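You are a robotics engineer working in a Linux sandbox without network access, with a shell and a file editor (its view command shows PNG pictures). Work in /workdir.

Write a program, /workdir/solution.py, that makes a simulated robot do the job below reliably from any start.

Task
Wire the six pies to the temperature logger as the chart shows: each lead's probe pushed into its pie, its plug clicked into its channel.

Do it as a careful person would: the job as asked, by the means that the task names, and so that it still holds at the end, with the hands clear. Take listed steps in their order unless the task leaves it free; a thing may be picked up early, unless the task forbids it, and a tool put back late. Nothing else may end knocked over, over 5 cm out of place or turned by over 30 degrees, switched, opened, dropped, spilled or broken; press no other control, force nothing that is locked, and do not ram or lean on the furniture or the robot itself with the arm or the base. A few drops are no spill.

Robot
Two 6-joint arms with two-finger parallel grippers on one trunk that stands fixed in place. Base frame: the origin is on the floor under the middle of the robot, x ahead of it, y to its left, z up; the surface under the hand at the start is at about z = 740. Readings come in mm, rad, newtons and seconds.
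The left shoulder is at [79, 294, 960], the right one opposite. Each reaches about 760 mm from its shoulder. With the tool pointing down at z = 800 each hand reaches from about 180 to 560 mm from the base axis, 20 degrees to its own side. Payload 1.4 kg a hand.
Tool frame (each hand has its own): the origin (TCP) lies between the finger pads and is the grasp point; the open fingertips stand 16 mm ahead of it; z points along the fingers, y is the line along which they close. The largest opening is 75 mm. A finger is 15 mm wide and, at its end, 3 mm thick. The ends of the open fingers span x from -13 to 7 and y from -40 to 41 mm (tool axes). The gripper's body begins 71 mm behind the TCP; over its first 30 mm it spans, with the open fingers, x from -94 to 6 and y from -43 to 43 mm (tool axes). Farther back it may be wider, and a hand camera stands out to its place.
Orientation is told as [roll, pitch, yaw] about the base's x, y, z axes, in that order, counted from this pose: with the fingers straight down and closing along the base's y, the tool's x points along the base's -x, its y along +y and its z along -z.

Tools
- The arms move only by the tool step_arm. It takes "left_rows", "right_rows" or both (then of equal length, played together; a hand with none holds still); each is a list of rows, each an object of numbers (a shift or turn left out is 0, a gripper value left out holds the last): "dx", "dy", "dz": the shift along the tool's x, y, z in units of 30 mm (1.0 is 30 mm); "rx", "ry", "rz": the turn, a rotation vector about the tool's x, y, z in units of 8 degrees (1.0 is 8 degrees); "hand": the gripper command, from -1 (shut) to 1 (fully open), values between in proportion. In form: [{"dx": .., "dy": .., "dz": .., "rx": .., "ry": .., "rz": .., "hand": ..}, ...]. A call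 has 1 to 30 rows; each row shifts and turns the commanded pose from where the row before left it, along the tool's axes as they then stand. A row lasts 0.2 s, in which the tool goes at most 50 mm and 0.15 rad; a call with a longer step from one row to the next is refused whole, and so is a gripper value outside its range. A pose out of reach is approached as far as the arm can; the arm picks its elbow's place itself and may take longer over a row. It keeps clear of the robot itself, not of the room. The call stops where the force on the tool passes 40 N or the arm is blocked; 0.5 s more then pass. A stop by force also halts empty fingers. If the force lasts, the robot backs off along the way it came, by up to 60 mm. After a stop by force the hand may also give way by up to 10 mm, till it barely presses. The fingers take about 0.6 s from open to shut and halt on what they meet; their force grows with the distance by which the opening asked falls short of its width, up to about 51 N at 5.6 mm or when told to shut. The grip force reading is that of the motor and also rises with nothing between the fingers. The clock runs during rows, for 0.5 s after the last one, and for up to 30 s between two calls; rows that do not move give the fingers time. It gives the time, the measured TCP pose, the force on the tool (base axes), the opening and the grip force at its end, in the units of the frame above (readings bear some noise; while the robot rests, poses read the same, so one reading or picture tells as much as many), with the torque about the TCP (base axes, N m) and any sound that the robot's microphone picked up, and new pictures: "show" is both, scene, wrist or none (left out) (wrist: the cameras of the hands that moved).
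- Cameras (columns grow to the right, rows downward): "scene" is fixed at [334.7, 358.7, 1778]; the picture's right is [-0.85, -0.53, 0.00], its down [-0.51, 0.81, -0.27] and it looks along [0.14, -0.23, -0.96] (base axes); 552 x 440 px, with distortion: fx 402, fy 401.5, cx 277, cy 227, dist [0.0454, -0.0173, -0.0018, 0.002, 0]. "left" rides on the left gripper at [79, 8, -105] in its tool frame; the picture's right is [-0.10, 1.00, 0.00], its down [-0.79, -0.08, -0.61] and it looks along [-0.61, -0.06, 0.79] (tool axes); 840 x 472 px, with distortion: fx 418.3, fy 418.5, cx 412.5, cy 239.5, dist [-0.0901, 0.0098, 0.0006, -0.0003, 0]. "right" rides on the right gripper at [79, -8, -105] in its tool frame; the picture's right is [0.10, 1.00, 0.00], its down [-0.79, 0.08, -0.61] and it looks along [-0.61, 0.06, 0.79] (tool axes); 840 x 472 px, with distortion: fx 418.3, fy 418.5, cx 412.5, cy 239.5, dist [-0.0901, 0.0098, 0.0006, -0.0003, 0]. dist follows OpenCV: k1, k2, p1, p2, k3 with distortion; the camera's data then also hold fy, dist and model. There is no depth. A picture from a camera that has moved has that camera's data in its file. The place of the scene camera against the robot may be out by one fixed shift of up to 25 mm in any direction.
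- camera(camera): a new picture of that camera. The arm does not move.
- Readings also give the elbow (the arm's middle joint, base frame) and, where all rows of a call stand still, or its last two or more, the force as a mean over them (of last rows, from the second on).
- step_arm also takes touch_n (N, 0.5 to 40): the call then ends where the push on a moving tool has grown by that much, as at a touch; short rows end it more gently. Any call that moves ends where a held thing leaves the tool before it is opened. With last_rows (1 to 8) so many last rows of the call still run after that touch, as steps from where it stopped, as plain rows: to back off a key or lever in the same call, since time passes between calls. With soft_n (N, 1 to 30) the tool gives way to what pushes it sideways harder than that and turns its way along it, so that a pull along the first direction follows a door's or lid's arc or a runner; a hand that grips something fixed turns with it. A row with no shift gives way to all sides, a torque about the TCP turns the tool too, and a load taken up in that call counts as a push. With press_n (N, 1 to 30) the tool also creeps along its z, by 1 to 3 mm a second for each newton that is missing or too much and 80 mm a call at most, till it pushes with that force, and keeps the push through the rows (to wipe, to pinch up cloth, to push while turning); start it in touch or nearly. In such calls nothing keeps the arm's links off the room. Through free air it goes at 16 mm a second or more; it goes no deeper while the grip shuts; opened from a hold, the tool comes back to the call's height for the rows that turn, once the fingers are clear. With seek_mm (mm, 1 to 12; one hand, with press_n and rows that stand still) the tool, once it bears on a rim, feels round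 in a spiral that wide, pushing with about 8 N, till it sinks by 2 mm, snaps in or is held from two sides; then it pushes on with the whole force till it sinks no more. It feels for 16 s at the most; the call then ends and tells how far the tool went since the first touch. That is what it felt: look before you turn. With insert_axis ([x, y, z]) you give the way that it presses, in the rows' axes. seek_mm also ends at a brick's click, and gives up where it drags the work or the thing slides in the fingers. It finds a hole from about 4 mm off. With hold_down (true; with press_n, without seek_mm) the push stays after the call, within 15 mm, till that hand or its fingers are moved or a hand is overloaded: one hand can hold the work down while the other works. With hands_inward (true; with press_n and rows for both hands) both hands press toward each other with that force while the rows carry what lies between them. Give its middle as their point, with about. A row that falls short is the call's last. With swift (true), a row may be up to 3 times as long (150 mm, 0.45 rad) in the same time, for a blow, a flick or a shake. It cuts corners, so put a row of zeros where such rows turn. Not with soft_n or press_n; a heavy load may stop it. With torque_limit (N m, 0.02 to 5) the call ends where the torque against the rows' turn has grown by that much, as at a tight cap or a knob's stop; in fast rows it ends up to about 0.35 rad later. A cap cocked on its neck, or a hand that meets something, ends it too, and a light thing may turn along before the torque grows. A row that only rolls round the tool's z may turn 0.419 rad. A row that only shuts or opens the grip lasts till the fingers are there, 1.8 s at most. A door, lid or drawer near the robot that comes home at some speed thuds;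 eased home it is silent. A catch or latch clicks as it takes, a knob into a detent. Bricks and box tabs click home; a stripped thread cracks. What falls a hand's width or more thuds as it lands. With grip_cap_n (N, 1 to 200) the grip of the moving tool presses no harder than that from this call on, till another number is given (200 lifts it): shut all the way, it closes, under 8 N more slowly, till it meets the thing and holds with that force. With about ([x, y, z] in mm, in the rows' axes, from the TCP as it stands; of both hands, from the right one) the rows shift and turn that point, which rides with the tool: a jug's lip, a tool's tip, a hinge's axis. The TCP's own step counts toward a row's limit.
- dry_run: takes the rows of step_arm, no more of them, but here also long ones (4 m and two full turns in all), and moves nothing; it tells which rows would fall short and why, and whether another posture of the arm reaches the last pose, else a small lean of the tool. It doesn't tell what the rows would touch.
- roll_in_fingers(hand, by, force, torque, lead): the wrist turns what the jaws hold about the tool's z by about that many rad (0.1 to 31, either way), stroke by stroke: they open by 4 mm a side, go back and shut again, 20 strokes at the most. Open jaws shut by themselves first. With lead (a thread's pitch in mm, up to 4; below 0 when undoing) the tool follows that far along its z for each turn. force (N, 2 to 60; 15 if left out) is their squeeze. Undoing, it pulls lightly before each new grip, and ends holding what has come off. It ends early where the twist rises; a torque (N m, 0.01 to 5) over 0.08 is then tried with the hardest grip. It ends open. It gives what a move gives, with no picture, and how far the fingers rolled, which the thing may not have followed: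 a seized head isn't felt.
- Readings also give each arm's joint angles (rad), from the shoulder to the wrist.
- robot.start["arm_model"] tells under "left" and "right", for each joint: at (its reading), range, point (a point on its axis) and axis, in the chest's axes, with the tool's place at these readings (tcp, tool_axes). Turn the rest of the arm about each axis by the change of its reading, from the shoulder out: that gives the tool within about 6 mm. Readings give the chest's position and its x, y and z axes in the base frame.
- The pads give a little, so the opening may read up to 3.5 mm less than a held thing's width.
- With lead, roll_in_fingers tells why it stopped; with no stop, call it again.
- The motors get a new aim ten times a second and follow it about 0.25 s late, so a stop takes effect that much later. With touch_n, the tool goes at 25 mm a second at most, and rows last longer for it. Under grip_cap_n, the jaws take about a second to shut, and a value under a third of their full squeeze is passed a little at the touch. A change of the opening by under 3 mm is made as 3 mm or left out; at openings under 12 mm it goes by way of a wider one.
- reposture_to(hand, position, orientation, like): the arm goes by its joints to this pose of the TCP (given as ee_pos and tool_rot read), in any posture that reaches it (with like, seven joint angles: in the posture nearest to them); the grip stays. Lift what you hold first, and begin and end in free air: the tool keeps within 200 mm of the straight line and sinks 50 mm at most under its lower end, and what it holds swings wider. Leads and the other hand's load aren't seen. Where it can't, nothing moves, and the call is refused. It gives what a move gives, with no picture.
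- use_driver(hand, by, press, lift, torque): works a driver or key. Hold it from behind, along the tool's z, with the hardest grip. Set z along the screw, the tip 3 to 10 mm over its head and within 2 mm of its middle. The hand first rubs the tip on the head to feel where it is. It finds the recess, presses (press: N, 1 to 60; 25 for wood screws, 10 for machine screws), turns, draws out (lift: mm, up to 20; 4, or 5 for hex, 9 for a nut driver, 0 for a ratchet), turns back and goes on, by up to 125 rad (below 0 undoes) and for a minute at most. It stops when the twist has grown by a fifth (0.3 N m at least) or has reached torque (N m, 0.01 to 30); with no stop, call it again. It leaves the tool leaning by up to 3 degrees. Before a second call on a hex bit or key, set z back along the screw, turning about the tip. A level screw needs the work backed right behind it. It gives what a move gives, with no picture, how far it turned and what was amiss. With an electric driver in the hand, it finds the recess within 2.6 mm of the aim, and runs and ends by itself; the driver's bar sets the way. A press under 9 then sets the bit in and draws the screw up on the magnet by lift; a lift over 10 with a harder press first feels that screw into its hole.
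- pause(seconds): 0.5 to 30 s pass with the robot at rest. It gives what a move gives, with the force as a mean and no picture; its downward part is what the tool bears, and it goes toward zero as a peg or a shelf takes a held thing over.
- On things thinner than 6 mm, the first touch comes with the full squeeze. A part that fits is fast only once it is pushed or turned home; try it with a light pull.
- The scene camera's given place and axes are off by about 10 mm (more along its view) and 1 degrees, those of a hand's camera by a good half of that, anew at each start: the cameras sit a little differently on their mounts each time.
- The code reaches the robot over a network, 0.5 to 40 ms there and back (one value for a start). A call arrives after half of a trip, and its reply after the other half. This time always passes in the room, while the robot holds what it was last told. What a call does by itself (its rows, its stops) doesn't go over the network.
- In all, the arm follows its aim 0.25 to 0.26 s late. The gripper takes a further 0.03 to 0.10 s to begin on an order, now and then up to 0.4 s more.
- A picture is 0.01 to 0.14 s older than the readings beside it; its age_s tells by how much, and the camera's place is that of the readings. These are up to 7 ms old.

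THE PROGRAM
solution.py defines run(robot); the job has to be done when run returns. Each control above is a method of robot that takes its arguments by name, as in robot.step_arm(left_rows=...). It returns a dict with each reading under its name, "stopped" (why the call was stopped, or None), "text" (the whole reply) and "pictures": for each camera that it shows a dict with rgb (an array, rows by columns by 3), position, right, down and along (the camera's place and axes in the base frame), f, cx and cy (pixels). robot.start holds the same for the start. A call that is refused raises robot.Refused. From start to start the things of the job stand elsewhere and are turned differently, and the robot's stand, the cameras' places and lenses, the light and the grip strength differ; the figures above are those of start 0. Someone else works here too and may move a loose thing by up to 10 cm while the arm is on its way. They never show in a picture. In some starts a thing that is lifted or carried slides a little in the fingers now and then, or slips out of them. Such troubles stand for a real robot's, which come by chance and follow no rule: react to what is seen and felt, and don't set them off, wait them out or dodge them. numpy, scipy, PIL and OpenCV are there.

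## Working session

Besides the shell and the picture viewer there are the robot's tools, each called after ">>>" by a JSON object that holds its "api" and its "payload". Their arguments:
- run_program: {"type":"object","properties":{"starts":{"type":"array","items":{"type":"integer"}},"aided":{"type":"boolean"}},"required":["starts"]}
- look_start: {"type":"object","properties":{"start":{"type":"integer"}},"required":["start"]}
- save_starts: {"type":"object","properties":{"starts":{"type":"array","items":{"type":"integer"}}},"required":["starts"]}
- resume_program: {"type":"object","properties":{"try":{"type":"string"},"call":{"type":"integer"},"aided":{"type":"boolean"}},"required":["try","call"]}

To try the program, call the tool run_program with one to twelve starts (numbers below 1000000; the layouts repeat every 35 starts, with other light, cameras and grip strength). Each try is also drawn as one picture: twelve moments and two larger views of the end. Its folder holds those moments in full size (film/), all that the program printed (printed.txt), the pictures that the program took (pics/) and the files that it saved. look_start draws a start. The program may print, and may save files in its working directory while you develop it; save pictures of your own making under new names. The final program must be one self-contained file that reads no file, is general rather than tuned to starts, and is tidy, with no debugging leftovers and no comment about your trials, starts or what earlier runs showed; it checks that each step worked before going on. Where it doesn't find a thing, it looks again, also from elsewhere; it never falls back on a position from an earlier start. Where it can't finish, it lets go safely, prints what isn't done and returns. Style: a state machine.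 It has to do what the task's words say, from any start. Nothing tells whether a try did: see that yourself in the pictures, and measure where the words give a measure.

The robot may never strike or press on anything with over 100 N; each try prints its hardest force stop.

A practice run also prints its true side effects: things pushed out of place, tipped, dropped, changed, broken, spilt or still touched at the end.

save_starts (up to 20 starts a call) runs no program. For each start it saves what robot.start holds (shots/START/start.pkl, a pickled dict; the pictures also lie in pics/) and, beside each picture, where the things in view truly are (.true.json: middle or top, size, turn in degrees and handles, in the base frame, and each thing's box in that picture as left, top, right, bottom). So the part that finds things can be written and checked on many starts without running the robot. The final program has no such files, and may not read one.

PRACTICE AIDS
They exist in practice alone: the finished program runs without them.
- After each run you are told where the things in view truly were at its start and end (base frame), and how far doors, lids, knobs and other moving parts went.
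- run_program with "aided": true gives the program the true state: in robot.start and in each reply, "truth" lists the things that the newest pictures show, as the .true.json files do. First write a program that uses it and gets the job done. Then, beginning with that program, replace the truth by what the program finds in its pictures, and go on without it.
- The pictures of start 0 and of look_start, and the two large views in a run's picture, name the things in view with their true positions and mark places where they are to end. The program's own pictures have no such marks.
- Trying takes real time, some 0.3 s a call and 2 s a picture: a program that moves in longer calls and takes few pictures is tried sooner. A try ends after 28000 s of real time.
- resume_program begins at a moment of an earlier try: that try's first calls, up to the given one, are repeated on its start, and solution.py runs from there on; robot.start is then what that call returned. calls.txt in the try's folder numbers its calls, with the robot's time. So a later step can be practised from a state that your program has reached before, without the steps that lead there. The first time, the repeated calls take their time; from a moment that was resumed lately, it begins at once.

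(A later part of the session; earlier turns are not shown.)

```bash
cd /workdir; cat dev/p7_insert.py dev/p8_job.py dev/harness.py dev/build.py
```

```text
# ---------------------------------------------------------------- putting an end into its hole

FEELING_FORCE = {"plug": 5.0, "probe": 4.0}
ENTERED = 4.3                            # how deep a tip reads at the least once it is in its hole


def upright_pose(held, tip, yaw):
    """Pose of the hand that holds an end upright with its tip at a point."""
    R = leaning(yaw, swing_of(held))
    R = rot(np.cross(turn(R, held.axis), -UP)) @ R
    return tip - turn(R, held.tip), R


def stances(rig, arm, held, index):
    """Compass directions of the hand over a hole, and their merit: 1 with ample room, 0 or less with none."""
    hole, offsets = rig.holes[index], np.arange(-40, 41, 10)
    yaws = heading(hole - arm.base) + offsets
    over = lambda height: upright_pose(held, hole + height * UP, yaws)
    depth = PIN_LENGTH[held.kind]
    room = np.minimum(arm.room(*over(25)), arm.room(*over(-depth - 12)))
    gap = hand_clearance(rig, *over(-depth), RELEASE_OPENING)
    return yaws, np.minimum(np.minimum((room - .02) / .07, (gap + 8) / 16), 1) - .005 * np.abs(offsets)


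def plan_swing(rig, arm, held, index):
    """The swing that suits a hole best, and the largest that will do."""
    swings = np.arange(18, 56, 3)
    merit = stances(rig, arm, swung(held, swings[:, None]), index)[1].max(1)
    padded = np.r_[merit[0], merit, -.5]
    best = np.argmax(np.minimum(padded[:-2], merit) + np.minimum(padded[2:], merit) - .012 * np.abs(swings - 31))
    good = (merit > min(.5, merit[best] - .15)) & (swings <= max(42, swings[best] + 3))
    H.log("swings", merit.round(1).tolist(), swings[best], swings[good].max())  # dev
    return swings[best], swings[good].max() + 2


def aim_at(rig, view, index):
    """The point nearest to a hole's known place on the ray along which a view shows it, and that ray."""
    hole, seen = rig.holes[index], rig.tops[index // 6].sight(view, index)
    ray = unit((hole if seen is None else seen) - view.pos)
    return view.pos + ray * (ray @ (hole - view.pos)), ray


def hover(rig, arm, colour, held, index):
    """Bring the held end upright over its hole, wherever that stands now; the end in the tool frame."""
    for _ in range(3):
        hole = rig.holes[index]
        yaws, merit = stances(rig, arm, held, index)
        yaw = yaws[merit.argmax()]
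        H.log("stance", f"yaw {yaw:.0f} merit {merit.max():.2f}")  # dev
        if merit.max() < -.3:
            raise Trouble("the hand has no room over the hole")
        over = lambda height: nearest_in_reach(arm, *upright_pose(held, hole + height * UP, yaw),
                                               upright_pose(swung(held, 55), hole + height * UP, yaw))
        arm.move(over(85), over(50))
        view = arm.look()
        held = in_hand(view, colour, held, (5, 2, 1, 0, 1), (3, 1.5, 2, .7, 2))
        if not rig.tops[index // 6].track(view):
            raise Trouble("the %s is not where it was" % rig.tops[index // 6].name)
        if norm(rig.holes[index] - hole) < 12:
            break
    return held, yaw


def stir(arm, held, hole, widest):
    """Lean the tip lightly on the surface and push it round in a widening circle; how deep it ends."""
    down = -FEELING_FORCE[held.kind] * UP
    depth = lambda: hole[2] - held.carried(*arm.pose).tip[2]
    pose = arm.read_pose
    for radii in np.linspace(1.0, widest, 16).reshape(2, 8):
        arm.press(pose, np.vstack([down + radii[:, None] * about_z(np.arange(0, 360, 45))[..., 0], down]), held.tip)
        H.log("stir", f"{depth():.1f}", arm.read_pose[0] - pose[0], arm.force)  # dev
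        if depth() > 2:
            arm.press(arm.read_pose, [down] * 3, held.tip)
            H.log("sink", f"{depth():.1f}", arm.force)  # dev
            if depth() > ENTERED:
                break
    return depth()


def enter(rig, arm, colour, held, index, yaw):
    """Bring the tip of the held end into its hole; the end in the tool frame."""
    hole, surface = rig.holes[index], None
    over = lambda height: upright_pose(held, hole + height * UP, yaw)
    arm.move(over(24), step=15)
    for ahead, widest in ((0, 3.4), (0, 3.4), (2.5, 3.8), (-2.5, 3.8), (0, 5)):
        arm.nudge(*over(13), free=surface is None)
        view = arm.look()
        held = in_hand(view, colour, held, (2, 1, 0, 0, 0), (1.5, .7, 1, .3, 1))
        hole, ray = aim_at(rig, view, index)
        H.draw(view, [held.carried(*arm.pose)], "aim", 90, 2, [hole])  # dev
        if surface is not None:
            hole = hole + ray * np.clip(surface - hole[2], -2.5, 2.5) / ray[2] + ahead * unit(ray * [1, 1, 0])
        arm.nudge(*over(4))
        if norm((held.carried(*arm.pose).tip - hole)[:2]) > 1.5:
            arm.nudge(*over(3))
        arm.nudge(*over(-3), free=False)
        tip = held.carried(*arm.pose).tip
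        H.log("touch", tip - hole, arm.force)  # dev
        if tip[2] < hole[2] + 5:
            depth = stir(arm, held, hole, widest)
            if depth > ENTERED:
                return held
        surface = held.carried(*arm.pose).tip[2] + .8
        H.draw(arm.look(), [held.carried(*arm.pose)], "miss", 90, 2, [hole])  # dev
        arm.nudge(arm.pose[0] + 8 * UP, arm.pose[1], free=False)
    raise Trouble("the tip does not find its hole")


def push_home(rig, arm, held):
    """Push an entered end straight down, harder and harder, until it snaps in; whether it did."""
    p, R = arm.read_pose

    def press(force, ahead):
        reply = arm.press((np.r_[p[:2], arm.read_pose[0][2] - ahead], R), [-force * UP] * 3, held.tip)
        H.log("press", force, arm.read_pose[0] - p, arm.force, reply["stopped"], rig.snapped)  # dev
        return reply

    if held.kind == "probe":
        press(4, 8)
    for force in range(8, 36, 4):
        if press(force, 2)["stopped"] or rig.snapped:
            break
    if force > 16:
        press(force / 2, 0)
    press(4, 0)
    press(0, 0)
    return rig.snapped


def withdraw(arm):
    """Open the fingers and draw them back from what stands between them."""
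    arm.stay(2, opening=RELEASE_OPENING)
    p, R = arm.pose
    back = -unit(R[:, 2] * [1, 1, 0])
    p = p - 18 * R[:, 2]
    arm.move((p, R), nearest_in_reach(arm, p + 30 * back + 25 * UP, R, (p, R)), step=15)


def rise(arm, height=930):
    """Take the hand up, clear of the standing ends and their leads."""
    p, R = arm.pose
    if p[2] < height - 15:
        arm.move(nearest_in_reach(arm, np.r_[p[:2], height], R, home_pose(arm)))


# ---------------------------------------------------------------- the job

# The chart: each lead's colour, its pie and its channel.
CHART = {"blue": ("A", 5), "black": ("B", 2), "purple": ("C", 6), "red": ("D", 3), "green": ("E", 1), "white": ("F", 4)}
# The leads that are laid out on either side of the tin, from the tin outward.
LEADS = {"left": ("green", "blue", "red"), "right": ("black", "white", "purple")}


class Task:
    """One end to be put into its hole."""

    def __init__(self, arm, colour, kind):
        self.arm, self.colour, self.kind = arm, colour, kind
        pie, channel = CHART[colour]
        self.hole = "ABCDEF".index(pie) if kind == "probe" else 5 + channel
        self.partner = None                  # the lead's other end
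        self.done = self.postponed = False
        self.failures = 0

    def __str__(self):
        return "the %s %s" % (self.colour, self.kind)


class Job:
    """The state machine. Each state is a method that returns the name of the next one."""

    TRIES = 3

    def __init__(self, robot):
        self.rig = Rig(robot)
        self.tasks = []
        self.state = "survey"
        self.task = self.arm = self.end = self.held = self.landing = self.yaw = None

    def run(self):
        while self.state:
            H.state(self)  # dev
            try:
                self.state = getattr(self, self.state)()
            except (Trouble, self.rig.robot.Refused) as trouble:
                print("%s: %s" % (self.state, trouble))
                H.log("TROUBLE", trouble)  # dev
                self.state = {"survey": "finish", "recover": "retreat", "retreat": "choose"}.get(self.state, "recover")

    def survey(self):
        rig = self.rig
        survey(rig)
        across = np.r_[PIE_GRID[:, 1], SOCKET_ROW[:, 1]]
        for arm in sorted(rig.arms, key=lambda arm: arm.side * rig.tin[1]):
            for colour in LEADS[arm.name]:
                probe, plug = Task(arm, colour, "probe"), Task(arm, colour, "plug")
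                probe.partner, plug.partner = plug, probe
                self.tasks += sorted((probe, plug), key=lambda task: -arm.side * across[task.hole])
        return "choose"

    def choose(self):
        waiting = [task for task in self.tasks if not task.done and task.failures < self.TRIES]
        if not waiting:
            return "finish"
        self.task = min(waiting, key=lambda task: (task.failures // 2, task.postponed))
        if self.arm not in (None, self.task.arm):
            go_home(self.rig, self.arm)
        self.arm, self.held = self.task.arm, None
        return "seek"

    def seek(self):
        task, arm = self.task, self.arm
        out = min(230 + 75 * LEADS[arm.name].index(task.colour), 280 if task.partner.done else 400)
        hint = np.array([380, self.rig.tin[1] + arm.side * out, AXIS_Z])
        kinds = (task.kind,) if task.partner.done else (task.kind, task.partner.kind)
        self.end = seek(self.rig, arm, task.colour, kinds, hint)
        return "approach"

    def approach(self):
        self.end, *self.landing = approach(self.rig, self.arm, self.task.colour, self.end)
        return "pick"

    def pick(self):
        self.held = pick(self.arm, self.task.colour, self.end, *self.landing)
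        return "swing"

    def swing(self):
        rig, arm, task = self.rig, self.arm, self.task
        swings = plan_swing(rig, arm, self.held, task.hole)
        meet(rig, arm, self.held, rig.holes[task.partner.hole] + 42 * UP if task.partner.done else None)
        self.held = pivot(rig, arm, task.colour, self.held, *swings)
        part(rig, arm)
        return "hover"

    def hover(self):
        self.held, self.yaw = hover(self.rig, self.arm, self.task.colour, self.held, self.task.hole)
        return "enter"

    def enter(self):
        self.rig.snapped = False
        self.held = enter(self.rig, self.arm, self.task.colour, self.held, self.task.hole, self.yaw)
        return "push"

    def push(self):
        if not push_home(self.rig, self.arm, self.held):
            raise Trouble("%s does not snap in" % self.task)
        return "release"

    def release(self):
        self.task.done, self.held = True, None
        self.rig.standing.add(self.task.hole)
        withdraw(self.arm)
        H.draw(self.arm.look(), [], "left", sc=1)  # dev
        rise(self.arm)
        return "choose"

    def recover(self):
        """Lay down what the hand holds."""
        rig, arm = self.rig, self.arm
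        self.task.failures += 1
        H.draw(arm.look(), [], "trouble", sc=1)  # dev
        arm.relax()
        if abs(rig.other(arm).pose[0][1] - home_pose(rig.other(arm))[0][1]) > 40:
            part(rig, arm)
        if self.held is not None and holding(arm):
            arm.stay(opening=0, grip_cap_n=FULL_GRIP)
            arm.nudge(arm.pose[0] + 35 * UP, arm.pose[1], free=False)
            rise(arm)
            set_down(arm, self.held, self.end)
        return "retreat"

    def retreat(self):
        """Take both hands home, open, and see whether tin and logger are still in their places."""
        rig, arm = self.rig, self.arm
        arm.relax()
        arm.stay(2, opening=max(arm.width, RELEASE_OPENING))
        rise(arm)
        go_home(rig)
        look_over(rig)
        return "choose"

    def finish(self):
        go_home(self.rig)
        for task in self.tasks:
            if not task.done:
                print("not done: %s" % task)


def run(robot):
    robot = H.wrap(robot)  # dev
    Job(robot).run()
# development only: logging proxy + checkpoints
import pickle, time, glob, os, json
import numpy as np
np.set_printoptions(precision=1,suppress=True,linewidth=200)
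class Proxy:
    def __init__(s,robot):
        s.__dict__['r']=robot; s.start=robot.start; s.Refused=robot.Refused; s.n=0; s.t=robot.start['t']; s.last=robot.start; s.truth={}; s.npic=0
        s.note(robot.start)
    def note(s,o):
        for t in o.get('truth',[]): s.truth[t['name']]=t
    def __getstate__(s): return dict(n=s.n,t=s.t,truth=s.truth,npic=s.npic)
    def __setstate__(s,d): s.__dict__.update(d)
    def __getattr__(s,name):
        if name.startswith('_') or name=='r': raise AttributeError(name)
        def f(**k):
            o=getattr(s.r,name)(**k); s.n+=1; s.note(o)
            if 't' in o: s.t=o['t']; s.last=o
            with open('trace.txt','a') as fh:
                extra=[l for l in o['text'].split('\n') if not l.startswith(('left','right','chest','t:'))]
                kk={a:(len(b) if a.endswith('rows') else b) for a,b in k.items()}
                hs=[h for h in('left','right') if h+'_rows' in k and h+'_ee_pos' in o]
                print(s.n,s.t,name,kk,*[f"{o[h+'_ee_pos']} F{o[h+'_force']} w{o[h+'_width']} g{o[h+'_gripper_force']}" for h in hs],*extra if name!='camera' else [],file=fh)
            return o
        return f
ROBOT=None
def log(*a):
    with open('log.txt','a') as fh: print(f'[{ROBOT.n} {ROBOT.t:.0f}]',*a,file=fh)
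def wrap(robot):
    global ROBOT; ROBOT=Proxy(robot); return ROBOT
def save(obj,tag):
    os.makedirs('ck',exist_ok=True)
    for a in getattr(obj,'rig',obj).arms:
        for v in a.sightings: v.rgb=np.zeros((1,1,3),np.uint8)
    pickle.dump(obj,open(f'ck/{ROBOT.n}_{tag}.pkl','wb')); log('checkpoint',tag)
def load(path,robot):
    global ROBOT
    obj=pickle.load(open(glob.glob('/workdir/runs/'+path)[0],'rb'))
    p=obj.robot if hasattr(obj,'robot') else obj.rig.robot
    p.__dict__['r']=robot; p.start=robot.start; p.Refused=robot.Refused; p.last=robot.start; ROBOT=p
    return obj
def draw(view,ends,name=None,crop=None,sc=2,pts=()):
    import cv2, core
    im=(255*(view.rgb[...,::-1]/255.)**.7).astype(np.uint8)
    im=cv2.resize(im,None,fx=sc,fy=sc,interpolation=cv2.INTER_CUBIC)
    P=lambda p:tuple(np.round((view.project(p)+.5)*sc*8-4).astype(int).tolist())
    for e,col in zip(ends,[(0,255,255),(255,0,255),(255,255,0),(0,0,255)]*3):
        L=core.BODY_LENGTH[e.kind]
        for s,t in [(0,5.5),(0,-5.5),(-L,5.5),(-L,-5.5),(-L/2,5.5),(-L/2,-5.5),(0,0),(core.PIN_LENGTH[e.kind],0)]:
            cv2.circle(im,P(e.strip(view,np.array(float(s)),np.array(float(t)))),12,col,-1,cv2.LINE_AA,3)
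    for p in pts: cv2.circle(im,P(p),12,(0,255,0),-1,cv2.LINE_AA,3)
    if crop:
        c=(view.project(ends[0].front if len(ends) else pts[0])*sc).astype(int); h=crop*sc
        im=cv2.copyMakeBorder(im,h,h,h,h,0); c=np.clip(c,0,np.array(view.rgb.shape[1::-1])*sc); im=im[c[1]:c[1]+2*h,c[0]:c[0]+2*h]
    if name: os.makedirs('dbg',exist_ok=True); cv2.imwrite(f'dbg/{ROBOT.n:04d}_{name}.png',im)
    return im

def seen(view):
    import copy
    v=copy.copy(view); del v.rgb; v.arm=view.arm.name; v.mount=view.arm.camera_mount; v.n=ROBOT.n; v.tag=TAG
    v.truth=ROBOT.last.get('truth'); v.tin,v.logger=view.arm.rig.tin,view.arm.rig.logger
    with open('views.pkl','ab') as fh: pickle.dump(v,fh)
TAG=''
def truth_end(colour,kind):
    t=ROBOT.truth.get(f'{colour} {kind}')
    return t and (t['centre'],t.get('yaw',0)+90,t.get('tilt'))

def record(name,item):
    with open(name+'.pkl','ab') as fh: pickle.dump((ROBOT.n,item),fh)
def records(path):
    with open(path,'rb') as fh:
        while True:
            try: yield pickle.load(fh)
            except EOFError: return
STOP=None
def state(job):
    global TAG
    t=job.task; TAG=f"{t.colour}_{t.kind}_{job.state}" if t and job.state!='choose' else job.state
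    tr=t and ROBOT.truth.get(f'{t.colour} {t.kind}')
    log('STATE',TAG,f'cpu{time.process_time():.0f}',*((tr['centre'],tr.get('tilt')) if tr and job.state in('choose','approach','recover') else ()))
    if job.state!='survey':
        os.makedirs('ck',exist_ok=True); pickle.dump(job,open(f'ck/{ROBOT.n}_{TAG}.pkl','wb'))
    if STOP and STOP(job): job.state='finish'
import glob
src=''.join(open(f).read() for f in sorted(glob.glob('/workdir/dev/p[0-9]*.py')))
open('/workdir/dev/core.py','w').write(src)
```

```bash
cd /workdir; sed -n 26,45p dev/p2_arm.py; for s in 0 1; do echo == $s; cut -c1-220 runs/021_start$s/log.txt | head -120; done
```

```text
        self.rig, self.name = rig, name
        self.side = 1 if name == "left" else -1
        self.kin = Kinematics(start["arm_model"][name], np.array(start["chest position"]))
        self.base = self.kin.points[0]
        self.errors = Errors(Errors.MEAN.copy())
        self.direction = np.zeros(6)
        self.turning_point = None
        self.sag = np.zeros(6)
        self.read(start)
        self.commanded = self.read_pose
        camera = View(start["pictures"][name])
        p, R = self.read_pose
        self.mount = (camera.pos - p) @ R, R.T @ camera.R
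        self.wood = wood_colour(camera.rgb)
        self.fingertips = []          # (point in the tool frame, pixel)
        self.sightings = []           # views in which holes were measured

    def read(self, reply):
        name = self.name
        self.q = np.array(reply[name + "_joint angles"])[self.kin.used]
== 0
[0 0] STATE survey cpu0
[63 59] STATE choose cpu4
[63 59] STATE black_probe_seek cpu4
[65 60] ends black | plug [ 379.3 -143.6  745.9] -11 q0.75 s1.04 l0.27 f1.00 True | probe [ 389.3 -106.9  745.9] -11 q0.68 s0.96 l0.05 f1.00 False
[67 62] ends black | plug [ 383.3 -142.8  745.9] -11 q0.82 s1.22 l0.53 f1.00 True | probe [ 393.3 -106.2  745.9] -11 q0.83 s1.20 l0.34 f1.00 True
[67 62] STATE black_probe_approach cpu5 [372.0, -112.0, 746.0] 90
[67 62] grasp plan 0.0 0.0 gap 34 room 0.59
[69 64] refit [-3.8  1.4  0. ] -10.6 q0.84 seen1.00
[69 64] STATE black_probe_pick cpu5
[69 64] landing [18.5 18.5] [11. 11.]
[71 65] refit [ 1.2 -2.2  0. ] -10.6 q0.72 seen1.00
[72 66] nudge right asked 8.6 left [-1.2  0.7  0.4] F [-1.1 -0.7 -0.1]
[73 67] nudge right asked 5.8 left [-1.6 -0.9 -0.3] F [ 0.1 -0.3  0.4]
[74 68] nudge right asked 6.6 left [-1.4  0.8 -1.4] F [0.7 0.2 6. ]
[75 69] nudge right asked 5.6 left [-0.7 -0.9 -5.7] F [ 0.9 -1.1  5.8]
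[76 69] refit [-0.3  1.8  0. ] -10.6 q0.81 seen1.00
[76 69] at table [0.4 0.7 0.1] table 738.6
[77 70] gripped 10.6
[79 72] in hand [-1.4  0.2 12.6] [100.   -0.3  -2.6] q0.89 seen0.86 w10.6 needle 1.00
[79 72] STATE black_probe_swing cpu5
[79 72] swings [-3.5, -1.5, 1.0, 1.0, 1.0, 1.0, 1.0, 1.0, 1.0, 1.0, 1.0, 1.0, 0.9] 30 42
[79 72] meeting [-10. 190.  35.  20.] room 0.55
[82 78] watch [-1.3  0.2  7.7] swing 85.5 q0.75 seen1.00 w10.6
[84 81] nudge left asked 39.7 left [ -0.2   9.4 -15.9] F [-0.1  0.2  0.9]
[85 81] watch [-1.6 -0.1  8.1] swing 65.6 q0.73 seen1.00 w11.2
[85 81] aim 57 lead [9. 0.] lever -2.0 slid [-0.3 -0.3  0.4] [-0.1  0.2  0.9] 3.8
[86 82] nudge left asked 36.7 left [  1.9   9.9 -13.2] F [-0.2 -0.3  1.1]
[87 82] watch [-3.  -0.3  7.9] swing 27.2 q0.65 seen1.00 w11.2
[87 82] aim 31 lead [12.8  6. ] lever 1.2 slid [-1.7 -0.5  0.2] [-0.2 -0.3  1.1] 3.9
[89 85] nudge left asked 16.9 left [ 1.3 -0.2  1.8] F [-0.6  2.2  1.9]
[90 85] watch [-2.3 -0.3  7.8] swing 26.8 q0.74 seen1.00 w10.2
[91 89] STATE black_probe_hover cpu6
[91 89] stance yaw 43 merit 1.00
[93 91] in hand [-3.1  0.2 15.7] [46.7 -0.  88.4] q0.54 seen0.81 w10.2 needle 1.00
[93 91] match tin [ 1.3 -3.1  0. ] 0.67 here 0.67
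[93 91] STATE black_probe_enter cpu6
[95 93] nudge right asked 6.1 left [-0.7  2.  -1. ] F [7.6 7.5 0.4]
[96 93] in hand [-3.2  0.3 15.9] [47.3  0.3 88.1] q0.64 seen0.81 w10.2 needle nan
[96 93] holes 1 {0: [2.7, 1.5], 1: [2.4, 0.5], 3: [1.9, 1.4]}
[97 94] nudge right asked 9.2 left [ 0.7 -0.3 -1.8] F [ 0.4 -0.4  0.1]
[98 95] nudge right asked 8.9 left [-0.9  1.4  0.1] F [1.4 1.3 1.5]
[98 95] touch [ 1.  -1.4 -3.1] [1.4 1.3 1.5]
[99 98] stir 4.0 [ 0.3 -1.4 -0.9] [-1.5 -0.7  5. ]
[100 99] sink 4.4 [0.6 1.2 4.7]
[100 99] STATE black_probe_push cpu7
[101 100] press 4 [-0.5 -0.1 -0.6] [1.  0.  8.3] None False
[102 101] press 8 [-0.7 -0.3 -1.1] [ 0.8 -0.5 10.8] None False
[103 102] press 12 [-0.9 -0.9 -1.8] [ 0.8  0.1 14.4] None False
[104 103] press 16 [-1.4 -1.5 -2.6] [-2.9 -2.  15.4] None False
[105 104] press 20 [-2.4 -1.9 -3.8] [-1.  -1.4 20.9] None False
[106 106] press 24 [-3.7 -4.  -6.4] [-0.4 -0.8 25.4] None False
[107 107] press 28 [ -2.5  -3.5 -12.8] [-0.9 -0.5 26.6] None False
[108 108] RESYNC right stopped in row 3 (right hand): the force on the tool passed its limit at 109 N (the readings are from after the stop); the commanded pose is now the measured one [107.8 102.   93. ]
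[108 108] press 32 [ 13.9  15.1 -50.4] [3.  2.5 0.4] stopped in row 3 (right hand): the force on the tool passed its limit at 109 N (the readings are from after the stop); the commanded pose is now the measured one False
[109 110] press 16.0 [  5.9   3.6 -57.5] [ 5.6  6.3 12.1] None False
[110 111] press 4 [  4.8   4.1 -55.3] [2.5 1.1 4.7] None False
[111 112] press 0 [  1.3   0.5 -53.9] [1.6 1.4 1.1] None False
[111 112] TROUBLE the black probe does not snap in
[111 112] STATE black_probe_recover cpu7 [453.0, 59.0, 800.0] 86
[115 115] nudge right asked 35.0 left [11.2 11.4 13.5] F [ 1.3  1.4 -0.2]
[117 119] RESYNC right None [-22.9 -31.   91.5]
[118 122] nudge right asked 123.6 left [ 4.5  1.8 -1.2] F [-1.7 -0.8 -0.2]
[121 126] STATE black_probe_retreat cpu7
[129 135] STATE choose cpu7 [206.0, -205.0, 7.0] 82
[129 135] STATE black_probe_seek cpu7
[131 136] ends black
[133 138] ends black
[135 140] ends black
[137 142] ends black | plug [254.3  69.1 745.9] -85 q0.36 s0.56 l0.19 f0.83 False
[139 145] ends black
[141 148] ends black | probe [218.7   6.5 745.9] 105 q0.33 s0.71 l0.07 f0.60 False | probe [217.9  41.7 745.9] -102 q0.37 s0.69 l0.04 f0.88 False
[143 152] ends black
[145 156] ends black
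[147 159] ends black
[149 161] ends black
[151 164] ends black
[153 165] ends black
[153 165] TROUBLE the black probe is not found
[153 165] STATE black_probe_recover cpu16 [206.0, -205.0, 7.0] 82
[155 167] STATE black_probe_retreat cpu16
[163 175] STATE choose cpu17 [206.0, -205.0, 7.0] 82
== 1
[0 0] STATE survey cpu0
[65 63] STATE choose cpu4
[65 63] STATE black_probe_seek cpu4
[67 64] ends black | probe [ 350.  -124.7  745.9] -3 q0.85 s1.21 l0.29 f1.00 True | plug [ 345.3 -162.5  745.9] -2 q0.78 s1.14 l0.32 f1.00 True
[69 66] ends black | probe [ 350.1 -125.   745.9] -3 q0.88 s1.30 l0.41 f1.00 True | plug [ 345.3 -162.9  745.9] -2 q0.82 s0.97 l0.06 f1.00 False
[69 66] STATE black_probe_approach cpu5 [342.0, -135.0, 746.0] 90
[69 66] grasp plan 0.0 0.0 gap 26 room 0.71
[71 67] refit [ 0.9 -1.8  0. ] -2.4 q0.92 seen1.00
[71 67] STATE black_probe_pick cpu5
[71 67] landing [18.5 18.5] [11. 11.]
[73 68] refit [ 1.3 -2.   0. ] -2.8 q0.91 seen1.00
[74 69] nudge right asked 7.6 left [-0.7 -0.5 -0.3] F [-0.1 -0.2  1.1]
[75 70] nudge right asked 6.3 left [-0.6  0.2 -0.7] F [-0.5 -0.3  0.8]
[76 71] nudge right asked 6.7 left [-0.5 -1.  -3.9] F [-0.6 -1.4  7.4]
[77 71] refit [-1.1  1.   0. ] -2.6 q0.90 seen1.00
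[77 71] at table [ 2.1 -0.   0. ] table 740.9
[78 72] nudge right asked 2.9 left [-0.7 -0.2  1.6] F [ 1.  -0.6 -0.5]
[79 73] nudge right asked 3.5 left [-0.9 -0.4 -3.1] F [ 1.6 -0.4  3.5]
[80 73] refit [ 0.6 -0.1  0. ] -2.7 q0.90 seen1.00
[80 73] at table [ 0.3 -0.4  0. ] table 741.0
[81 74] gripped 11.2
[83 76] in hand [-1.1  0.2 11.7] [100.   -0.3  -2.2] q0.90 seen0.87 w10.4 needle 1.00
[83 76] STATE black_probe_swing cpu5
[83 76] swings [1.0, 1.0, 1.0, 1.0, 1.0, 1.0, 1.0, 1.0, 1.0, 1.0, 1.0, 1.0, 0.9] 30 42
[83 76] meeting [ 30. 190.  35.  20.] room 0.20
[86 82] watch [1.7 0.5 7.6] swing 88.6 q0.62 seen1.00 w10.4
[88 85] nudge left asked 42.7 left [  0.4   5.5 -10.6] F [ 0.8 -0.6  1. ]
[89 85] watch [3.3 0.6 5.9] swing 47.2 q0.63 seen1.00 w11.2
[89 85] aim 56 lead [9. 0.] lever -1.7 slid [ 1.6  0.1 -1.7] [ 0.8 -0.6  1. ] 5.1
[90 86] nudge left asked 24.8 left [  4.1  11.1 -15.3] F [-1.2 -0.7  1.8]
[91 86] watch [2.1 0.5 6.2] swing 40.1 q0.65 seen1.00 w11.2
[91 86] aim 30 lead [5.2 5.8] lever -0.3 slid [ 0.4  0.  -1.4] [-1.2 -0.7  1.8] 5.0
[92 88] nudge left asked 25.7 left [ 2.3  6.2 -5.5] F [ 0.2 -0.9  0.4]
[93 88] watch [1.5 0.3 1.7] swing 25.6 q0.66 seen1.00 w11.2
[93 88] aim 30 lead [ 9.4 10.5] lever 16.5 slid [-0.2 -0.2 -5.8] [ 0.2 -0.9  0.4] 4.1
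[95 90] nudge left asked 17.6 left [0.4 0.7 3. ] F [ 0.9 -0.6 -2.2]
[96 90] watch [ 3.6 -0.   3.4] swing 24.1 q0.71 seen1.00 w10.4
[97 95] STATE black_probe_hover cpu6
[97 95] stance yaw 51 merit 1.00
[99 96] in hand [-0.1  0.1 11.6] [42.6  0.  90.5] q0.88 seen0.81 w10.4 needle 1.00
[99 96] match tin [ 1.4 -3.   0. ] 0.69 here 0.68
[99 96] STATE black_probe_enter cpu6
[101 99] nudge right asked 10.6 left [-0.1 -0.3 -0.5] F [-0.3  0.6  0.8]
[102 99] in hand [-0.7  0.1 12.3] [43.8  0.2 89.9] q0.74 seen0.82 w10.4 needle nan
[102 99] holes 1 {0: [0.6, -0.3], 1: [0.6, -0.3], 3: [0.4, -0.6]}
[103 100] nudge right asked 9.3 left [-0.2  2.   2.8] F [ 1.2  0.8 -0.4]
[104 101] nudge right asked 2.7 left [1.4 0.3 1.8] F [ 0.3 -0.4 -0.5]
[105 102] nudge right asked 4.4 left [-2.   0.4 -0.6] F [0.  0.8 0.5]
[105 102] touch [ 2.5 -0.1 -2.3] [0.  0.8 0.5]
[106 104] stir 11.3 [-1.  -0.3 -9. ] [-0.5  0.2 -0.1]
[107 105] sink 14.0 [0.  0.1 2.7]
[107 105] STATE black_probe_push cpu6
[108 106] press 4 [-0.2 -0.2 -5.7] [ 0.1 -0.6  4.1] None False
[109 107] press 8 [-0.4 -0.6 -6.4] [ 0.2 -0.1  6.9] None False
[110 108] press 12 [ -0.4  -0.7 -10.3] [0.8 1.8 9.8] None False
[111 110] press 16 [ -1.7  -0.6 -21.4] [ 1.8  0.8 12.6] None True
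[112 111] press 4 [  0.2   0.5 -19.6] [0.1 1.  5.6] None True
[113 112] press 0 [  0.3   0.8 -19.4] [-2.3 -2.2  1. ] None True
[113 112] STATE black_probe_release cpu6
[117 116] STATE choose cpu6 [369.0, 57.0, 798.0] 0
[117 116] STATE black_plug_seek cpu6
[119 118] ends black | plug [ 357.1 -112.5  745.9] 55 q0.88 s1.27 l0.70 f1.00 True
[121 120] ends black | plug [ 355.4 -112.2  745.9] 61 q0.89 s1.31 l0.79 f1.00 True
[121 120] STATE black_plug_approach cpu7 [356.0, -126.0, 752.0] 65
[121 120] grasp plan 16.0 0.0 gap 7 room 0.74
[123 122] refit [2.7 4.  0. ] 61.6 q0.75 seen1.00
[123 122] STATE black_plug_pick cpu7
[123 122] landing [18.5 18.5] [11. 11.]
[125 124] refit [-0.4 -0.6  0. ] 62.4 q0.53 seen1.00
[126 124] nudge right asked 6.6 left [-0.5 -1.1 -0.3] F [-1.2 -0.9  0.7]
[127 125] nudge right asked 6.1 left [0.8 1.  0.3] F [-1.1  1.3  0.2]
[128 126] nudge right asked 6.2 left [ 1.4  1.9 -5.2] F [-3.6 -3.3  6.5]
[129 126] refit [1.8 1.5 0. ] 58.6 q0.51 seen1.00
[129 126] at table [-2.4 -2.   2.3] table 740.8
[130 127] nudge right asked 3.5 left [-1.4  0.2  0.5] F [ 1.6  0.7 -1.6]
[131 128] nudge right asked 6.8 left [-1.6 -1.  -4.5] F [-1.1 -1.8  6.2]
[132 128] refit [-0.9 -2.3  0. ] 58.5 q0.52 seen1.00
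[132 128] at table [5.3 0.5 0.1] table 740.8
[133 129] nudge right asked 5.6 left [-1.6 -0.3  0.2] F [ 1.  1. -1.]
[134 130] nudge right asked 4.8 left [-0.1 -0.3 -4.5] F [-1.9 -0.6  4.4]
[135 130] refit [0.9 2.2 0. ] 59.8 q0.51 seen1.00
[135 130] at table [-0.8  0.5  1.9] table 740.8
[136 131] gripped 10.4
[138 133] in hand [ 2.  -1.2  8.6] [ 96.    6.2 -27.4] q0.58 seen0.71 w10.4 needle 0.00
[138 133] STATE black_plug_swing cpu8
[138 133] swings [-6.9, -5.2, -3.4, -2.1, 1.0, 1.0, 1.0, 1.0, 1.0, 1.0, 1.0, 1.0, 0.6] 33 42
[138 133] meeting [-10. 190.  25.  30.] room 0.20
[141 139] watch [-6.8 -1.2  9.7] swing 98.4 q0.54 seen1.00 w10.4
[143 142] nudge left asked 39.8 left [  3.5   8.3 -11.3] F [-0.9 -0.9  0.7]
[144 142] watch [-8.7 -1.2  5.2] swing 110.0 q0.58 seen1.00 w11.2
[144 142] aim 71 lead [9. 0.] lever 1.0 slid [-1.9 -0.  -4.5] [-0.9 -0.9  0.7] 5.1
[145 144] nudge left asked 20.5 left [ 1.5  0.8 -1.3] F [-0.8 -0.8  0.5]
[146 144] watch [-5.1 -1.3  8.4] swing 91.5 q0.62 seen1.00 w11.2
[146 144] aim 75 lead [16.   3.6] lever 4.8 slid [ 1.8 -0.  -1.3] [-0.8 -0.8  0.5] 4.8
[147 145] nudge left asked 19.1 left [ 0.2  0.9 -0.7] F [ 0.  -0.3  0.8]
[148 145] watch [-8.5 -1.2  7.4] swing 45.7 q0.37 seen1.00 w11.2
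[148 145] aim 56 lead [21.6  4.2] lever 16.2 slid [-1.7 -0.  -2.3] [ 0.  -0.3  0.8] 5.0
[149 146] nudge left asked 16.6 left [ 3.8 -2.4  9. ] F [-1.   1.1 -1.8]
[150 146] watch [-12.6  -1.1  10.2] swing 31.9 q0.41 seen1.00 w10.8
[150 146] aim 33 lead [18.  -2.8] lever 16.5 slid [-5.7  0.1  0.5] [-1.   1.1 -1.8] 3.7
[152 149] nudge left asked 30.1 left [-0.9  2.2  0.9] F [ 0.4  0.  -1.7]
[153 149] watch [-8.1 -1.2  5.2] swing 40.6 q0.35 seen1.00 w9.7
[154 154] STATE black_plug_hover cpu9
[154 154] stance yaw 58 merit 0.95
[156 156] in hand [-2.4 -0.5  3.2] [62.8  2.5 77.8] q0.59 seen0.66 w9.7 needle 1.00
[156 156] match logger [6.  0.2 0. ] 0.32 here 0.12
[156 156] TROUBLE the logger is not where it was
[156 156] STATE black_plug_recover cpu9 [469.0, 124.0, 874.0] 35
[160 160] nudge right asked 35.0 left [ 0.8 -0.6  4.9] F [-5.6 -7.1 -2. ]
[162 164] nudge right asked 27.6 left [-3.2  1.9 -5.9] F [-0.6  0.4  2.3]
[165 168] STATE black_plug_retreat cpu9
[174 178] STATE choose cpu9 [363.0, -110.0, 754.0] 59
```

```bash
cd /workdir; for s in 2 3; do echo == $s; cut -c1-200 runs/021_start$s/log.txt | grep -v "nudge" | head -110; done; cat dev/ev.py | head -60
```

```text
== 2
[0 0] STATE survey cpu0
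[68 66] STATE choose cpu4
[68 66] STATE green_plug_seek cpu4
[70 68] ends green | probe [306.9 205.4 745.9] -23 q0.84 s1.16 l0.38 f1.00 True | plug [289.  171.9 745.9] -23 q0.79 s1.07 l0.33 f1.00 False
[72 70] ends green | probe [307.2 206.  745.9] -23 q0.83 s1.27 l0.43 f1.00 True | plug [289.3 172.6 745.9] -23 q0.85 s1.21 l0.59 f1.00 True
[72 70] STATE green_plug_approach cpu5 [281.0, 175.0, 746.0] 90
[72 70] grasp plan 0.0 0.0 gap 15 room 0.41
[74 71] refit [0.1 0.7 0. ] -23.4 q0.91 seen1.00
[74 71] STATE green_plug_pick cpu5
[74 71] landing [18.5  7.5] [13.5  4.5]
[76 72] refit [0.6 0.2 0. ] -23.6 q0.90 seen0.99
[80 75] refit [-1.5 -0.9  0. ] -23.8 q0.88 seen0.98
[80 75] at table [ 0.3 -1.9  0. ] table 739.4
[81 76] gripped 10.6
[83 78] in hand [-1.8 -0.3 12.1] [100.    0.4  -1.2] q0.82 seen0.81 w10.3 needle 0.00
[83 78] STATE green_plug_swing cpu5
[83 78] swings [0.8, 0.9, 1.0, 1.0, 1.0, 1.0, 1.0, 1.0, 1.0, 1.0, 1.0, 1.0, 1.0] 30 42
[83 78] meeting [ 30. 190.  25.  30.] room 0.21
[86 84] watch [-1.4 -0.1  9.9] swing 89.3 q0.95 seen1.00 w10.3
[89 88] watch [-1.7 -0.  11.1] swing 80.7 q0.95 seen1.00 w11.2
[89 88] aim 56 lead [9. 0.] lever -2.3 slid [-0.2  0.1  1.2] [-1.4  0.2  2.1] 5.8
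[91 90] watch [-0.7 -0.1 10.5] swing 45.8 q0.87 seen1.00 w11.2
[91 90] aim 46 lead [16.   6.2] lever -2.0 slid [0.7 0.  0.6] [-0.9  0.7  2.7] 5.7
[93 91] watch [-1.2 -0.1 10.8] swing 23.3 q0.76 seen1.00 w11.2
[93 91] aim 30 lead [16.  12.2] lever 6.4 slid [0.2 0.1 0.9] [-1.1  0.   1.7] 5.0
[96 94] watch [-0.7 -0.1  9.8] swing 23.0 q0.69 seen1.00 w10.3
[97 99] STATE green_plug_hover cpu5
[97 99] stance yaw -14 merit 0.90
[99 100] in hand [-1.6 -0.3 13.2] [38.1  0.1 92.5] q0.81 seen0.77 w10.3 needle 0.00
[99 100] STATE green_plug_enter cpu6
[102 103] in hand [-1.4 -0.2 12.1] [39.9  0.1 91.7] q0.81 seen0.77 w10.3 needle 0.00
[102 103] holes 6 {6: [0.6, -1.2], 7: [0.5, -1.3], 8: [0.4, -1.5], 9: [0.3, -1.7], 10: [0.2, -2.0], 11: [0.1, -2.4]}
[104 105] touch [ 1.2 -1.  -1.9] [ 0.7 -0.7  1. ]
[105 107] stir 5.3 [ 0.8  1.8 -3.3] [ 2.8 -1.8  3.9]
[106 108] sink 5.6 [-0.8  0.6  4.7]
[106 108] STATE green_plug_push cpu6
[107 110] press 8 [-0.1  0.4 -3.9] [0.2 0.5 5.8] None False
[108 111] press 12 [-0.7  0.9 -6.1] [-3.1  1.2  9. ] None False
[109 112] press 16 [-1.   1.1 -8.4] [-1.1  0.4 13.3] None False
[110 113] press 20 [ -1.    2.  -11.7] [-1.6  0.5 21. ] None True
[111 114] press 10.0 [ -0.6   0.1 -10.6] [-1.1 -0.2 12.5] None True
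[112 115] press 4 [ -0.1  -0.3 -10.1] [0.1 0.2 5. ] None True
[113 116] press 0 [ 0.2 -0.5 -9.7] [ 0.  -0.5 -0.3] None True
[113 116] STATE green_plug_release cpu6
[117 120] STATE choose cpu6 [414.0, 58.0, 807.0] 1
[117 120] STATE green_probe_seek cpu6
[119 122] ends green | probe [316.2 210.3 745.9] -34 q0.85 s1.18 l0.52 f1.00 False
[121 124] ends green | probe [316.6 211.7 745.9] -34 q0.87 s1.28 l0.72 f1.00 False
[123 125] ends green | probe [315.2 210.7 745.9] -35 q0.71 s1.07 l0.54 f1.00 False
[125 127] ends green | probe [316.3 211.  745.9] -34 q0.85 s1.27 l0.70 f1.00 False
[127 129] ends green | probe [612.6 -13.9 745.9] -94 q0.36 s0.54 l0.26 f0.69 False
[129 132] ends green | probe [675.4 -34.  745.9] -31 q0.44 s0.70 l0.51 f0.69 False
[131 134] ends green | probe [315.8 211.7 745.9] -34 q0.77 s1.16 l0.61 f1.00 False
[133 136] ends green | probe [316.4 210.9 745.9] -34 q0.85 s1.25 l0.70 f1.00 False
[135 138] ends green | probe [314.7 212.  745.9] -34 q0.69 s0.96 l0.45 f1.00 False
[137 140] ends green | probe [315.7 211.6 745.9] -34 q0.85 s1.28 l0.74 f1.00 False
[139 142] ends green | probe [597.6 -18.3 745.9] -80 q0.53 s0.53 l0.18 f0.87 False
[141 144] ends green | probe [603.9   9.4 745.9] -119 q0.38 s0.55 l0.12 f0.76 False
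[143 147] ends green | probe [315.7 211.  745.9] -34 q0.74 s1.18 l0.74 f1.00 False
[145 149] ends green | probe [316.3 211.6 745.9] -35 q0.82 s1.22 l0.67 f1.00 False
[147 151] ends green
[149 154] ends green | probe [315.9 210.5 745.9] -34 q0.83 s1.16 l0.52 f1.00 False
[151 155] ends green | probe [316.7 211.8 745.9] -34 q0.84 s1.25 l0.68 f1.00 False
[151 155] TROUBLE the green probe is not found
[151 155] STATE green_probe_recover cpu12 [300.0, 219.0, 746.0] 90
[153 157] STATE green_probe_retreat cpu12
[162 166] STATE choose cpu12 [300.0, 219.0, 746.0] 90
== 3
[0 0] STATE survey cpu0
[61 60] STATE choose cpu4
[61 60] STATE green_plug_seek cpu4
[63 61] ends green | probe [306.  165.9 745.9] -13 q0.79 s1.13 l0.35 f1.00 True | plug [294.3 129.6 745.9] -13 q0.82 s1.10 l0.44 f1.00 False
[65 63] ends green | probe [307.5 167.  745.9] -13 q0.83 s1.27 l0.43 f1.00 True | plug [295.5 130.9 745.9] -13 q0.85 s1.21 l0.54 f1.00 True
[65 63] STATE green_plug_approach cpu4 [305.0, 128.0, 746.0] 90
[65 63] grasp plan 24.0 0.0 gap 4 room 0.44
[67 65] refit [-0.2 -0.4  0. ] -14.1 q0.89 seen1.00
[67 65] STATE green_plug_pick cpu5
[67 65] landing [18.5 18.5] [11. 11.]
[68 66] RESYNC left None [-25.5   4.1  33.9]
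[69 66] refit [ 1.2 -0.3  0. ] -13.9 q0.92 seen1.00
[74 72] refit [5.2 1.8 0. ] -9.0 q0.41 seen0.86
[74 72] at table [13.9  6.9 -3.9] table 783.4
[78 78] refit [ 1.6 -0.5  0. ] -12.8 q0.26 seen1.00
[78 78] at table [26.   4.7 -9.1] table 838.3
[82 85] refit [ 2.3 -0.4  0. ] -14.4 q0.30 seen0.99
[82 85] at table [ 33.3  15.  -12. ] table 903.2
[83 86] gripped 0.0
[83 86] TROUBLE the fingers did not close on the green plug alone
[83 86] STATE green_plug_recover cpu5 [305.0, 128.0, 746.0] 90
[85 88] STATE green_plug_retreat cpu5
[88 91] RESYNC left None [-124.9 -210.8  111.9]
[92 94] MOVED logger [ 1.4  2.7 -0.1] [0, 1, 2, 3, 4, 5]
[93 96] STATE choose cpu5 [305.0, 128.0, 746.0] 90
[93 96] STATE green_plug_seek cpu5
[95 98] ends green | probe [307.2 165.9 745.9] -13 q0.80 s1.12 l0.32 f1.00 True | plug [295.4 129.7 745.9] -13 q0.82 s1.08 l0.41 f1.00 False
[97 99] ends green | probe [307.5 165.3 745.9] -13 q0.84 s1.31 l0.45 f1.00 True | plug [295.7 129.1 745.9] -13 q0.86 s1.27 l0.64 f1.00 False
[99 101] ends green | plug [292.6 129.9 745.9] -13 q0.79 s1.12 l0.53 f1.00 True | probe [304.2 166.1 745.9] -13 q0.77 s1.10 l0.34 f1.00 True
[101 103] ends green | probe [307.5 165.5 745.9] -13 q0.83 s1.29 l0.42 f1.00 True | plug [295.5 129.2 745.9] -13 q0.85 s1.23 l0.64 f1.00 False
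[103 105] ends green
[105 107] ends green | probe [303.7 166.3 745.9] -13 q0.74 s1.14 l0.26 f1.00 True | plug [292.8 129.8 745.9] -13 q0.74 s1.12 l0.53 f1.00 True
[107 108] ends green | probe [307.3 165.6 745.9] -13 q0.84 s1.31 l0.44 f1.00 True | plug [295.6 129.3 745.9] -14 q0.86 s1.26 l0.65 f1.00 False
[109 110] ends green | plug [294.5 129.8 745.9] -14 q0.70 s1.14 l0.57 f1.00 True | probe [305.9 165.9 745.9] -13 q0.66 s1.09 l0.18 f1.00 True
[111 111] ends green | plug [295.9 130.2 745.9] -13 q0.84 s1.24 l0.56 f1.00 True | probe [307.5 166.5 745.9] -13 q0.78 s1.24 l0.35 f1.00 True
[111 111] STATE green_plug_approach cpu8 [305.0, 128.0, 746.0] 90
[111 111] grasp plan 16.0 7.0 gap 6 room 0.49
[113 113] refit [0.1 0.2 0. ] -14.1 q0.93 seen1.00
[113 113] STATE green_plug_pick cpu9
[113 113] landing [18.5  7.5] [13.5  4.5]
[115 114] refit [2.  0.3 0. ] -14.7 q0.91 seen0.92
[119 117] refit [ 0.9 -1.1  0. ] -14.5 q0.92 seen0.92
[119 117] at table [-1.2 -1.5  3. ] table 740.7
[120 118] gripped 10.5
[122 120] in hand [-1.1 -0.2 13.4] [ 95.2   0.9 -30.5] q0.87 seen0.80 w10.3 needle 1.00
[122 120] STATE green_plug_swing cpu9
[122 120] swings [0.9, 0.9, 1.0, 1.0, 1.0, 1.0, 1.0, 1.0, 1.0, 1.0, 1.0, 1.0, 1.0] 30 42
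[122 120] meeting [-10. 190.  25.  30.] room 0.24
[125 126] watch [ 0.9 -0.3  8.3] swing 104.9 q0.95 seen1.00 w10.3
[128 129] watch [-1.4 -0.4  8.2] swing 95.1 q0.95 seen1.00 w11.2
[128 129] aim 73 lead [9. 0.] lever -0.4 slid [-2.3 -0.2 -0.1] [-0.6  0.3  1.8] 5.5
[130 131] watch [-1.3 -0.5  6.4] swing 54.2 q0.95 seen1.00 w11.2
[130 131] aim 60 lead [16.   4.7] lever 5.2 slid [-2.2 -0.2 -1.9] [0.1 0.3 1.1] 4.1
[132 133] watch [-2.9 -0.7  6.3] swing 30.4 q0.77 seen1.00 w11.2
[132 133] aim 30 lead [14.  5.] lever 5.5 slid [-3.8 -0.4 -2. ] [-0.5  0.7  0.6] 4.2
[135 135] watch [-0.6 -0.7  5. ] swing 31.6 q0.70 seen1.00 w10.3
[136 140] STATE green_plug_hover cpu10
[136 140] stance yaw -30 merit 1.00
[138 142] in hand [-2.3 -0.3 15. ] [50.6 -0.7 86.2] q0.80 seen0.79 w10.3 needle 0.00
[138 142] match logger [-3.2 -4.4  0. ] 0.74 here 0.66
[138 142] MOVED logger [-1.6 -4.1  0.1] [0]
[138 142] STATE green_plug_enter cpu10
[141 144] in hand [-2.4 -0.3 15.1] [50.8 -0.9 86.1] q0.82 seen0.79 w10.3 needle 0.29
[141 144] holes 6 {6: [1.0, -0.4], 7: [0.8, -0.7], 8: [0.5, -0.9], 9: [0.2, -1.3], 10: [-0.1, -1.5], 11: [-0.3, -1.8]}
[143 146] touch [ 0.7 -0.1 -1.2] [0.1 0.5 1.2]
[144 149] stir 4.3 [ 0.8 -0.4 -3.2] [ 2.1 -1.1  2.1]
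[145 150] sink 7.1 [ 0.3 -0.7  2.8]
[145 150] STATE green_plug_push cpu10
[146 151] press 8 [-0.4 -0.1 -4.5] [ 1.5 -1.1  6. ] None False
[147 152] press 12 [-1.5  0.5 -8.2] [ 1.6 -0.8  9.4] None False
[148 153] press 16 [ -2.6   0.5 -13.1] [ 0.2 -1.3 17.9] None True
[149 155] press 4 [-0.2 -0.5 -9.3] [1.  0.7 8.2] None True
[150 156] press 0 [ 0.7 -0.2 -7.9] [-1.2  0.1  2.1] None True
[150 156] STATE green_plug_release cpu10
[154 159] STATE choose cpu10 [471.0, 58.0, 807.0] 1
import sys,time,pickle,glob,json; sys.path.insert(0,'dev')
from core import *
import harness as H
np.set_printoptions(precision=1,suppress=True,linewidth=200)
def views(run):
    out=[]; fh=open(f'runs/{run}/views.pkl','rb')
    files={f:np.array(json.load(open(f))['position']) for f in glob.glob(f'runs/{run}/pics/*t.json')}
    used=set()
    while 1:
        try: v=pickle.load(fh)
        except EOFError: break
        c=[f for f in sorted(files) if f.endswith(v.arm+'.json') and f not in used and norm(files[f]-v.read_pose[0])<.2]
        if not c: continue
        used.add(c[0]); v.file=c[0][:-4]+'png'; out.append(v)
    return out
def load(v): v.rgb=cv2.imread(v.file)[...,::-1].copy(); return v
def truths(vs):
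    T={}
    for v in vs:
        for t in v.truth or []:
            if t['name'].endswith(('plug','probe')):
                c,k=t['name'].split(); ax=-about_z(t['yaw']+90)[:,0]
                if ax[0]>0: ax=-ax
                T.setdefault((c,k),End(k,np.array(t['centre'])+ax*(11 if k=='plug' else 6),ax))
    return T
class FakeRig(Rig):
    def __init__(s,v): s.tin,s.logger=v.tin,v.logger
def one(run):
    vs=views(run); T=truths(vs); rows=[]
    for v in vs:
        if v.tag not in('over','close','hover') and not(run.startswith('012') and v.n in(65,67,69,71)and v.tin is not None and v.width>20): continue
        load(v); furn=[placed(box_corners(lo,hi),pose,0) for pose,lo,hi in FakeRig(v).boxes()[:3]]
        for c in COL[v.arm]:
            if (c,'plug') not in T or (c,'probe') not in T: continue
            s=Sight(v,c,furn+own_hand(v)); mid=(T[c,'plug'].middle+T[c,'probe'].middle)/2
            es=lying_ends(s,('plug','probe'),(380,mid[1]),(210,220))
            for k in('plug','probe'):
                t=T[c,k]; pts=t.along(np.linspace(-45,PIN_LENGTH[k]+8,9))[None]+np.array([[[0,14,0]],[[0,-14,0]]])
                sh,se=v.sample(pts,s.shown); vis=(sh*se).mean()
                near=[e for e in es if norm(e.middle-t.middle)<27 and all(norm(e.middle-t.middle)<=norm(e.middle-T[c,j].middle)+14 for j in('plug','probe'))]
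                e=min(near,key=lambda e:(e.kind!=k,-e.score)) if near else None
                if e is not None: e.used=True
                st='miss' if e is None else 'ok' if e.kind==k and e.axis@t.axis>.9 else 'flip' if e.kind==k else 'kind'
                rows.append((run,v.n,v.tag,c,k,st,vis,e,v))
            for e in es:
                if not hasattr(e,'used'): rows.append((run,v.n,v.tag,c,e.kind,'false',1,e,v))
    return rows
COL={'left':('green','blue','red'),'right':('black','white')}
if __name__=='__main__':
    from multiprocessing import Pool
    if len(sys.argv)>1: COL={'left':(),'right':('black','white')}
    rows=sum(Pool(2).map(one,[r.split('/')[-1] for r in sorted(glob.glob('runs/013*'))+['runs/012_start0']]),[])
    from collections import Counter
    for c in('green','blue','red','black','white'):
        r=[x for x in rows if x[3]==c and x[6]>.95]
        if r: print(c,dict(Counter((x[5],bool(x[7] and x[7].sure)) for x in r)),'ok score pct',np.percentile([x[7].score for x in r if x[5]=='ok'],[0,5,50]).round(2).tolist(),'q',np.percentile([x[7].quality for x in r if x[5]=='ok'],[0,5,50]).round(2).tolist())
    bad=[x for x in rows if x[5]!='ok' and (x[6]>.95 and x[5]=='miss' or x[7] and x[7].sure)]
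    ims=[]
    for x in bad[:36]:
        e=x[7] or truths(views(x[0]))[x[3],x[4]]
```

```bash
cd /workdir; cat solution.py; ls runs | tail -8; cat runs/022_start*/printed.txt | cut -c1-400 | head -20; grep -n "RESYNC" runs/017*/log.txt runs/018*/log.txt runs/019*/log.txt runs/020*/log.txt 2>/dev/null | cut -c1-200 | head
```

```text
import sys; sys.path.insert(0,'/workdir/dev')
from core import *
import harness as H, time
def run(robot):
    job=H.load('021_start3/ck/67_green_plug_pick.pkl',robot); arm=job.arm; robot=job.rig.robot
    for tilt,roll in ((24,0),(16,0),(16,7),(20,0),(30,0),(24,7),(24,-7)):
        keep=arm.commanded
        poses=[arm.reading_for(*grasp_pose(job.end,tilt,roll,h))[:2] for h in (60,50,30,14,0,-10)]
        rows=arm.rows(poses); arm.commanded=keep; t0=time.time()
        r=robot.dry_run(left_rows=rows)
        print(tilt,roll,round(time.time()-t0,2),list(r),r['text'][:230])
018_start1
019_start1
020_start1
021_start0
021_start1
021_start2
021_start3
022_start3
24 0 0.17 ['stopped', 'text', 'left hand would fall short', 'truth', 'pictures'] left hand would fall short: row 3, 4, 5, 6 (row 3: the arm would meet the robot's body; short by 12.0 mm and 0.0 rad; another posture of the arm reaches the last pose)
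16 0 0.13 ['stopped', 'text', 'every row is in reach', 'truth', 'pictures'] every row is in reach
16 7 0.11 ['stopped', 'text', 'every row is in reach', 'truth', 'pictures'] every row is in reach
20 0 0.11 ['stopped', 'text', 'every row is in reach', 'truth', 'pictures'] every row is in reach
30 0 0.15 ['stopped', 'text', 'left hand would fall short', 'truth', 'pictures'] left hand would fall short: row 1, 2, 3, 4, 5, 6 (row 1: the arm would meet the robot's body; short by 4.0 mm and 0.052 rad; another posture of the arm reaches the last pose)
24 7 0.16 ['stopped', 'text', 'left hand would fall short', 'truth', 'pictures'] left hand would fall short: row 3, 4, 5, 6 (row 3: the arm would meet the robot's body; short by 9.0 mm and 0.0 rad; another posture of the arm reaches the last pose)
24 -7 0.16 ['stopped', 'text', 'left hand would fall short', 'truth', 'pictures'] left hand would fall short: row 3, 4, 5, 6 (row 3: the arm would meet the robot's body; short by 18.0 mm and 0.0 rad; another posture of the arm reaches the last pose)
runs/017_start0/log.txt:21:[81 77] RESYNC left None [12.5 -1.4 -7.7]
runs/017_start0/log.txt:48:[110 125] RESYNC left None [-6.   1.8 17.2]
runs/017_start0/log.txt:123:[176 207] RESYNC right stopped in row 2 (right hand): the force on the tool passed its limit at 98 N (the readings are from after the stop); the commanded pose is now the m
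runs/017_start0/log.txt:169:[218 271] RESYNC left None [15.7 -3.2  2.1]
runs/017_start0/log.txt:173:[224 282] RESYNC left None [-14.5   2.7  -1.3]
runs/017_start0/log.txt:494:[519 632] RESYNC left None [10.7 33.   1.7]
runs/017_start0/log.txt:554:[602 719] RESYNC left None [ 9.9 33.2  0.8]
runs/017_start1/log.txt:228:[253 279] RESYNC left stopped in row 2 (left hand): the force on the tool passed its limit at 40 N (the readings are from after the stop); the commanded pose is now the mea
runs/017_start1/log.txt:464:[452 490] RESYNC left None [ -7.9   3.5 -15.5]
runs/017_start1/log.txt:599:[581 628] RESYNC left None [15.9 51.4  0.5]
```

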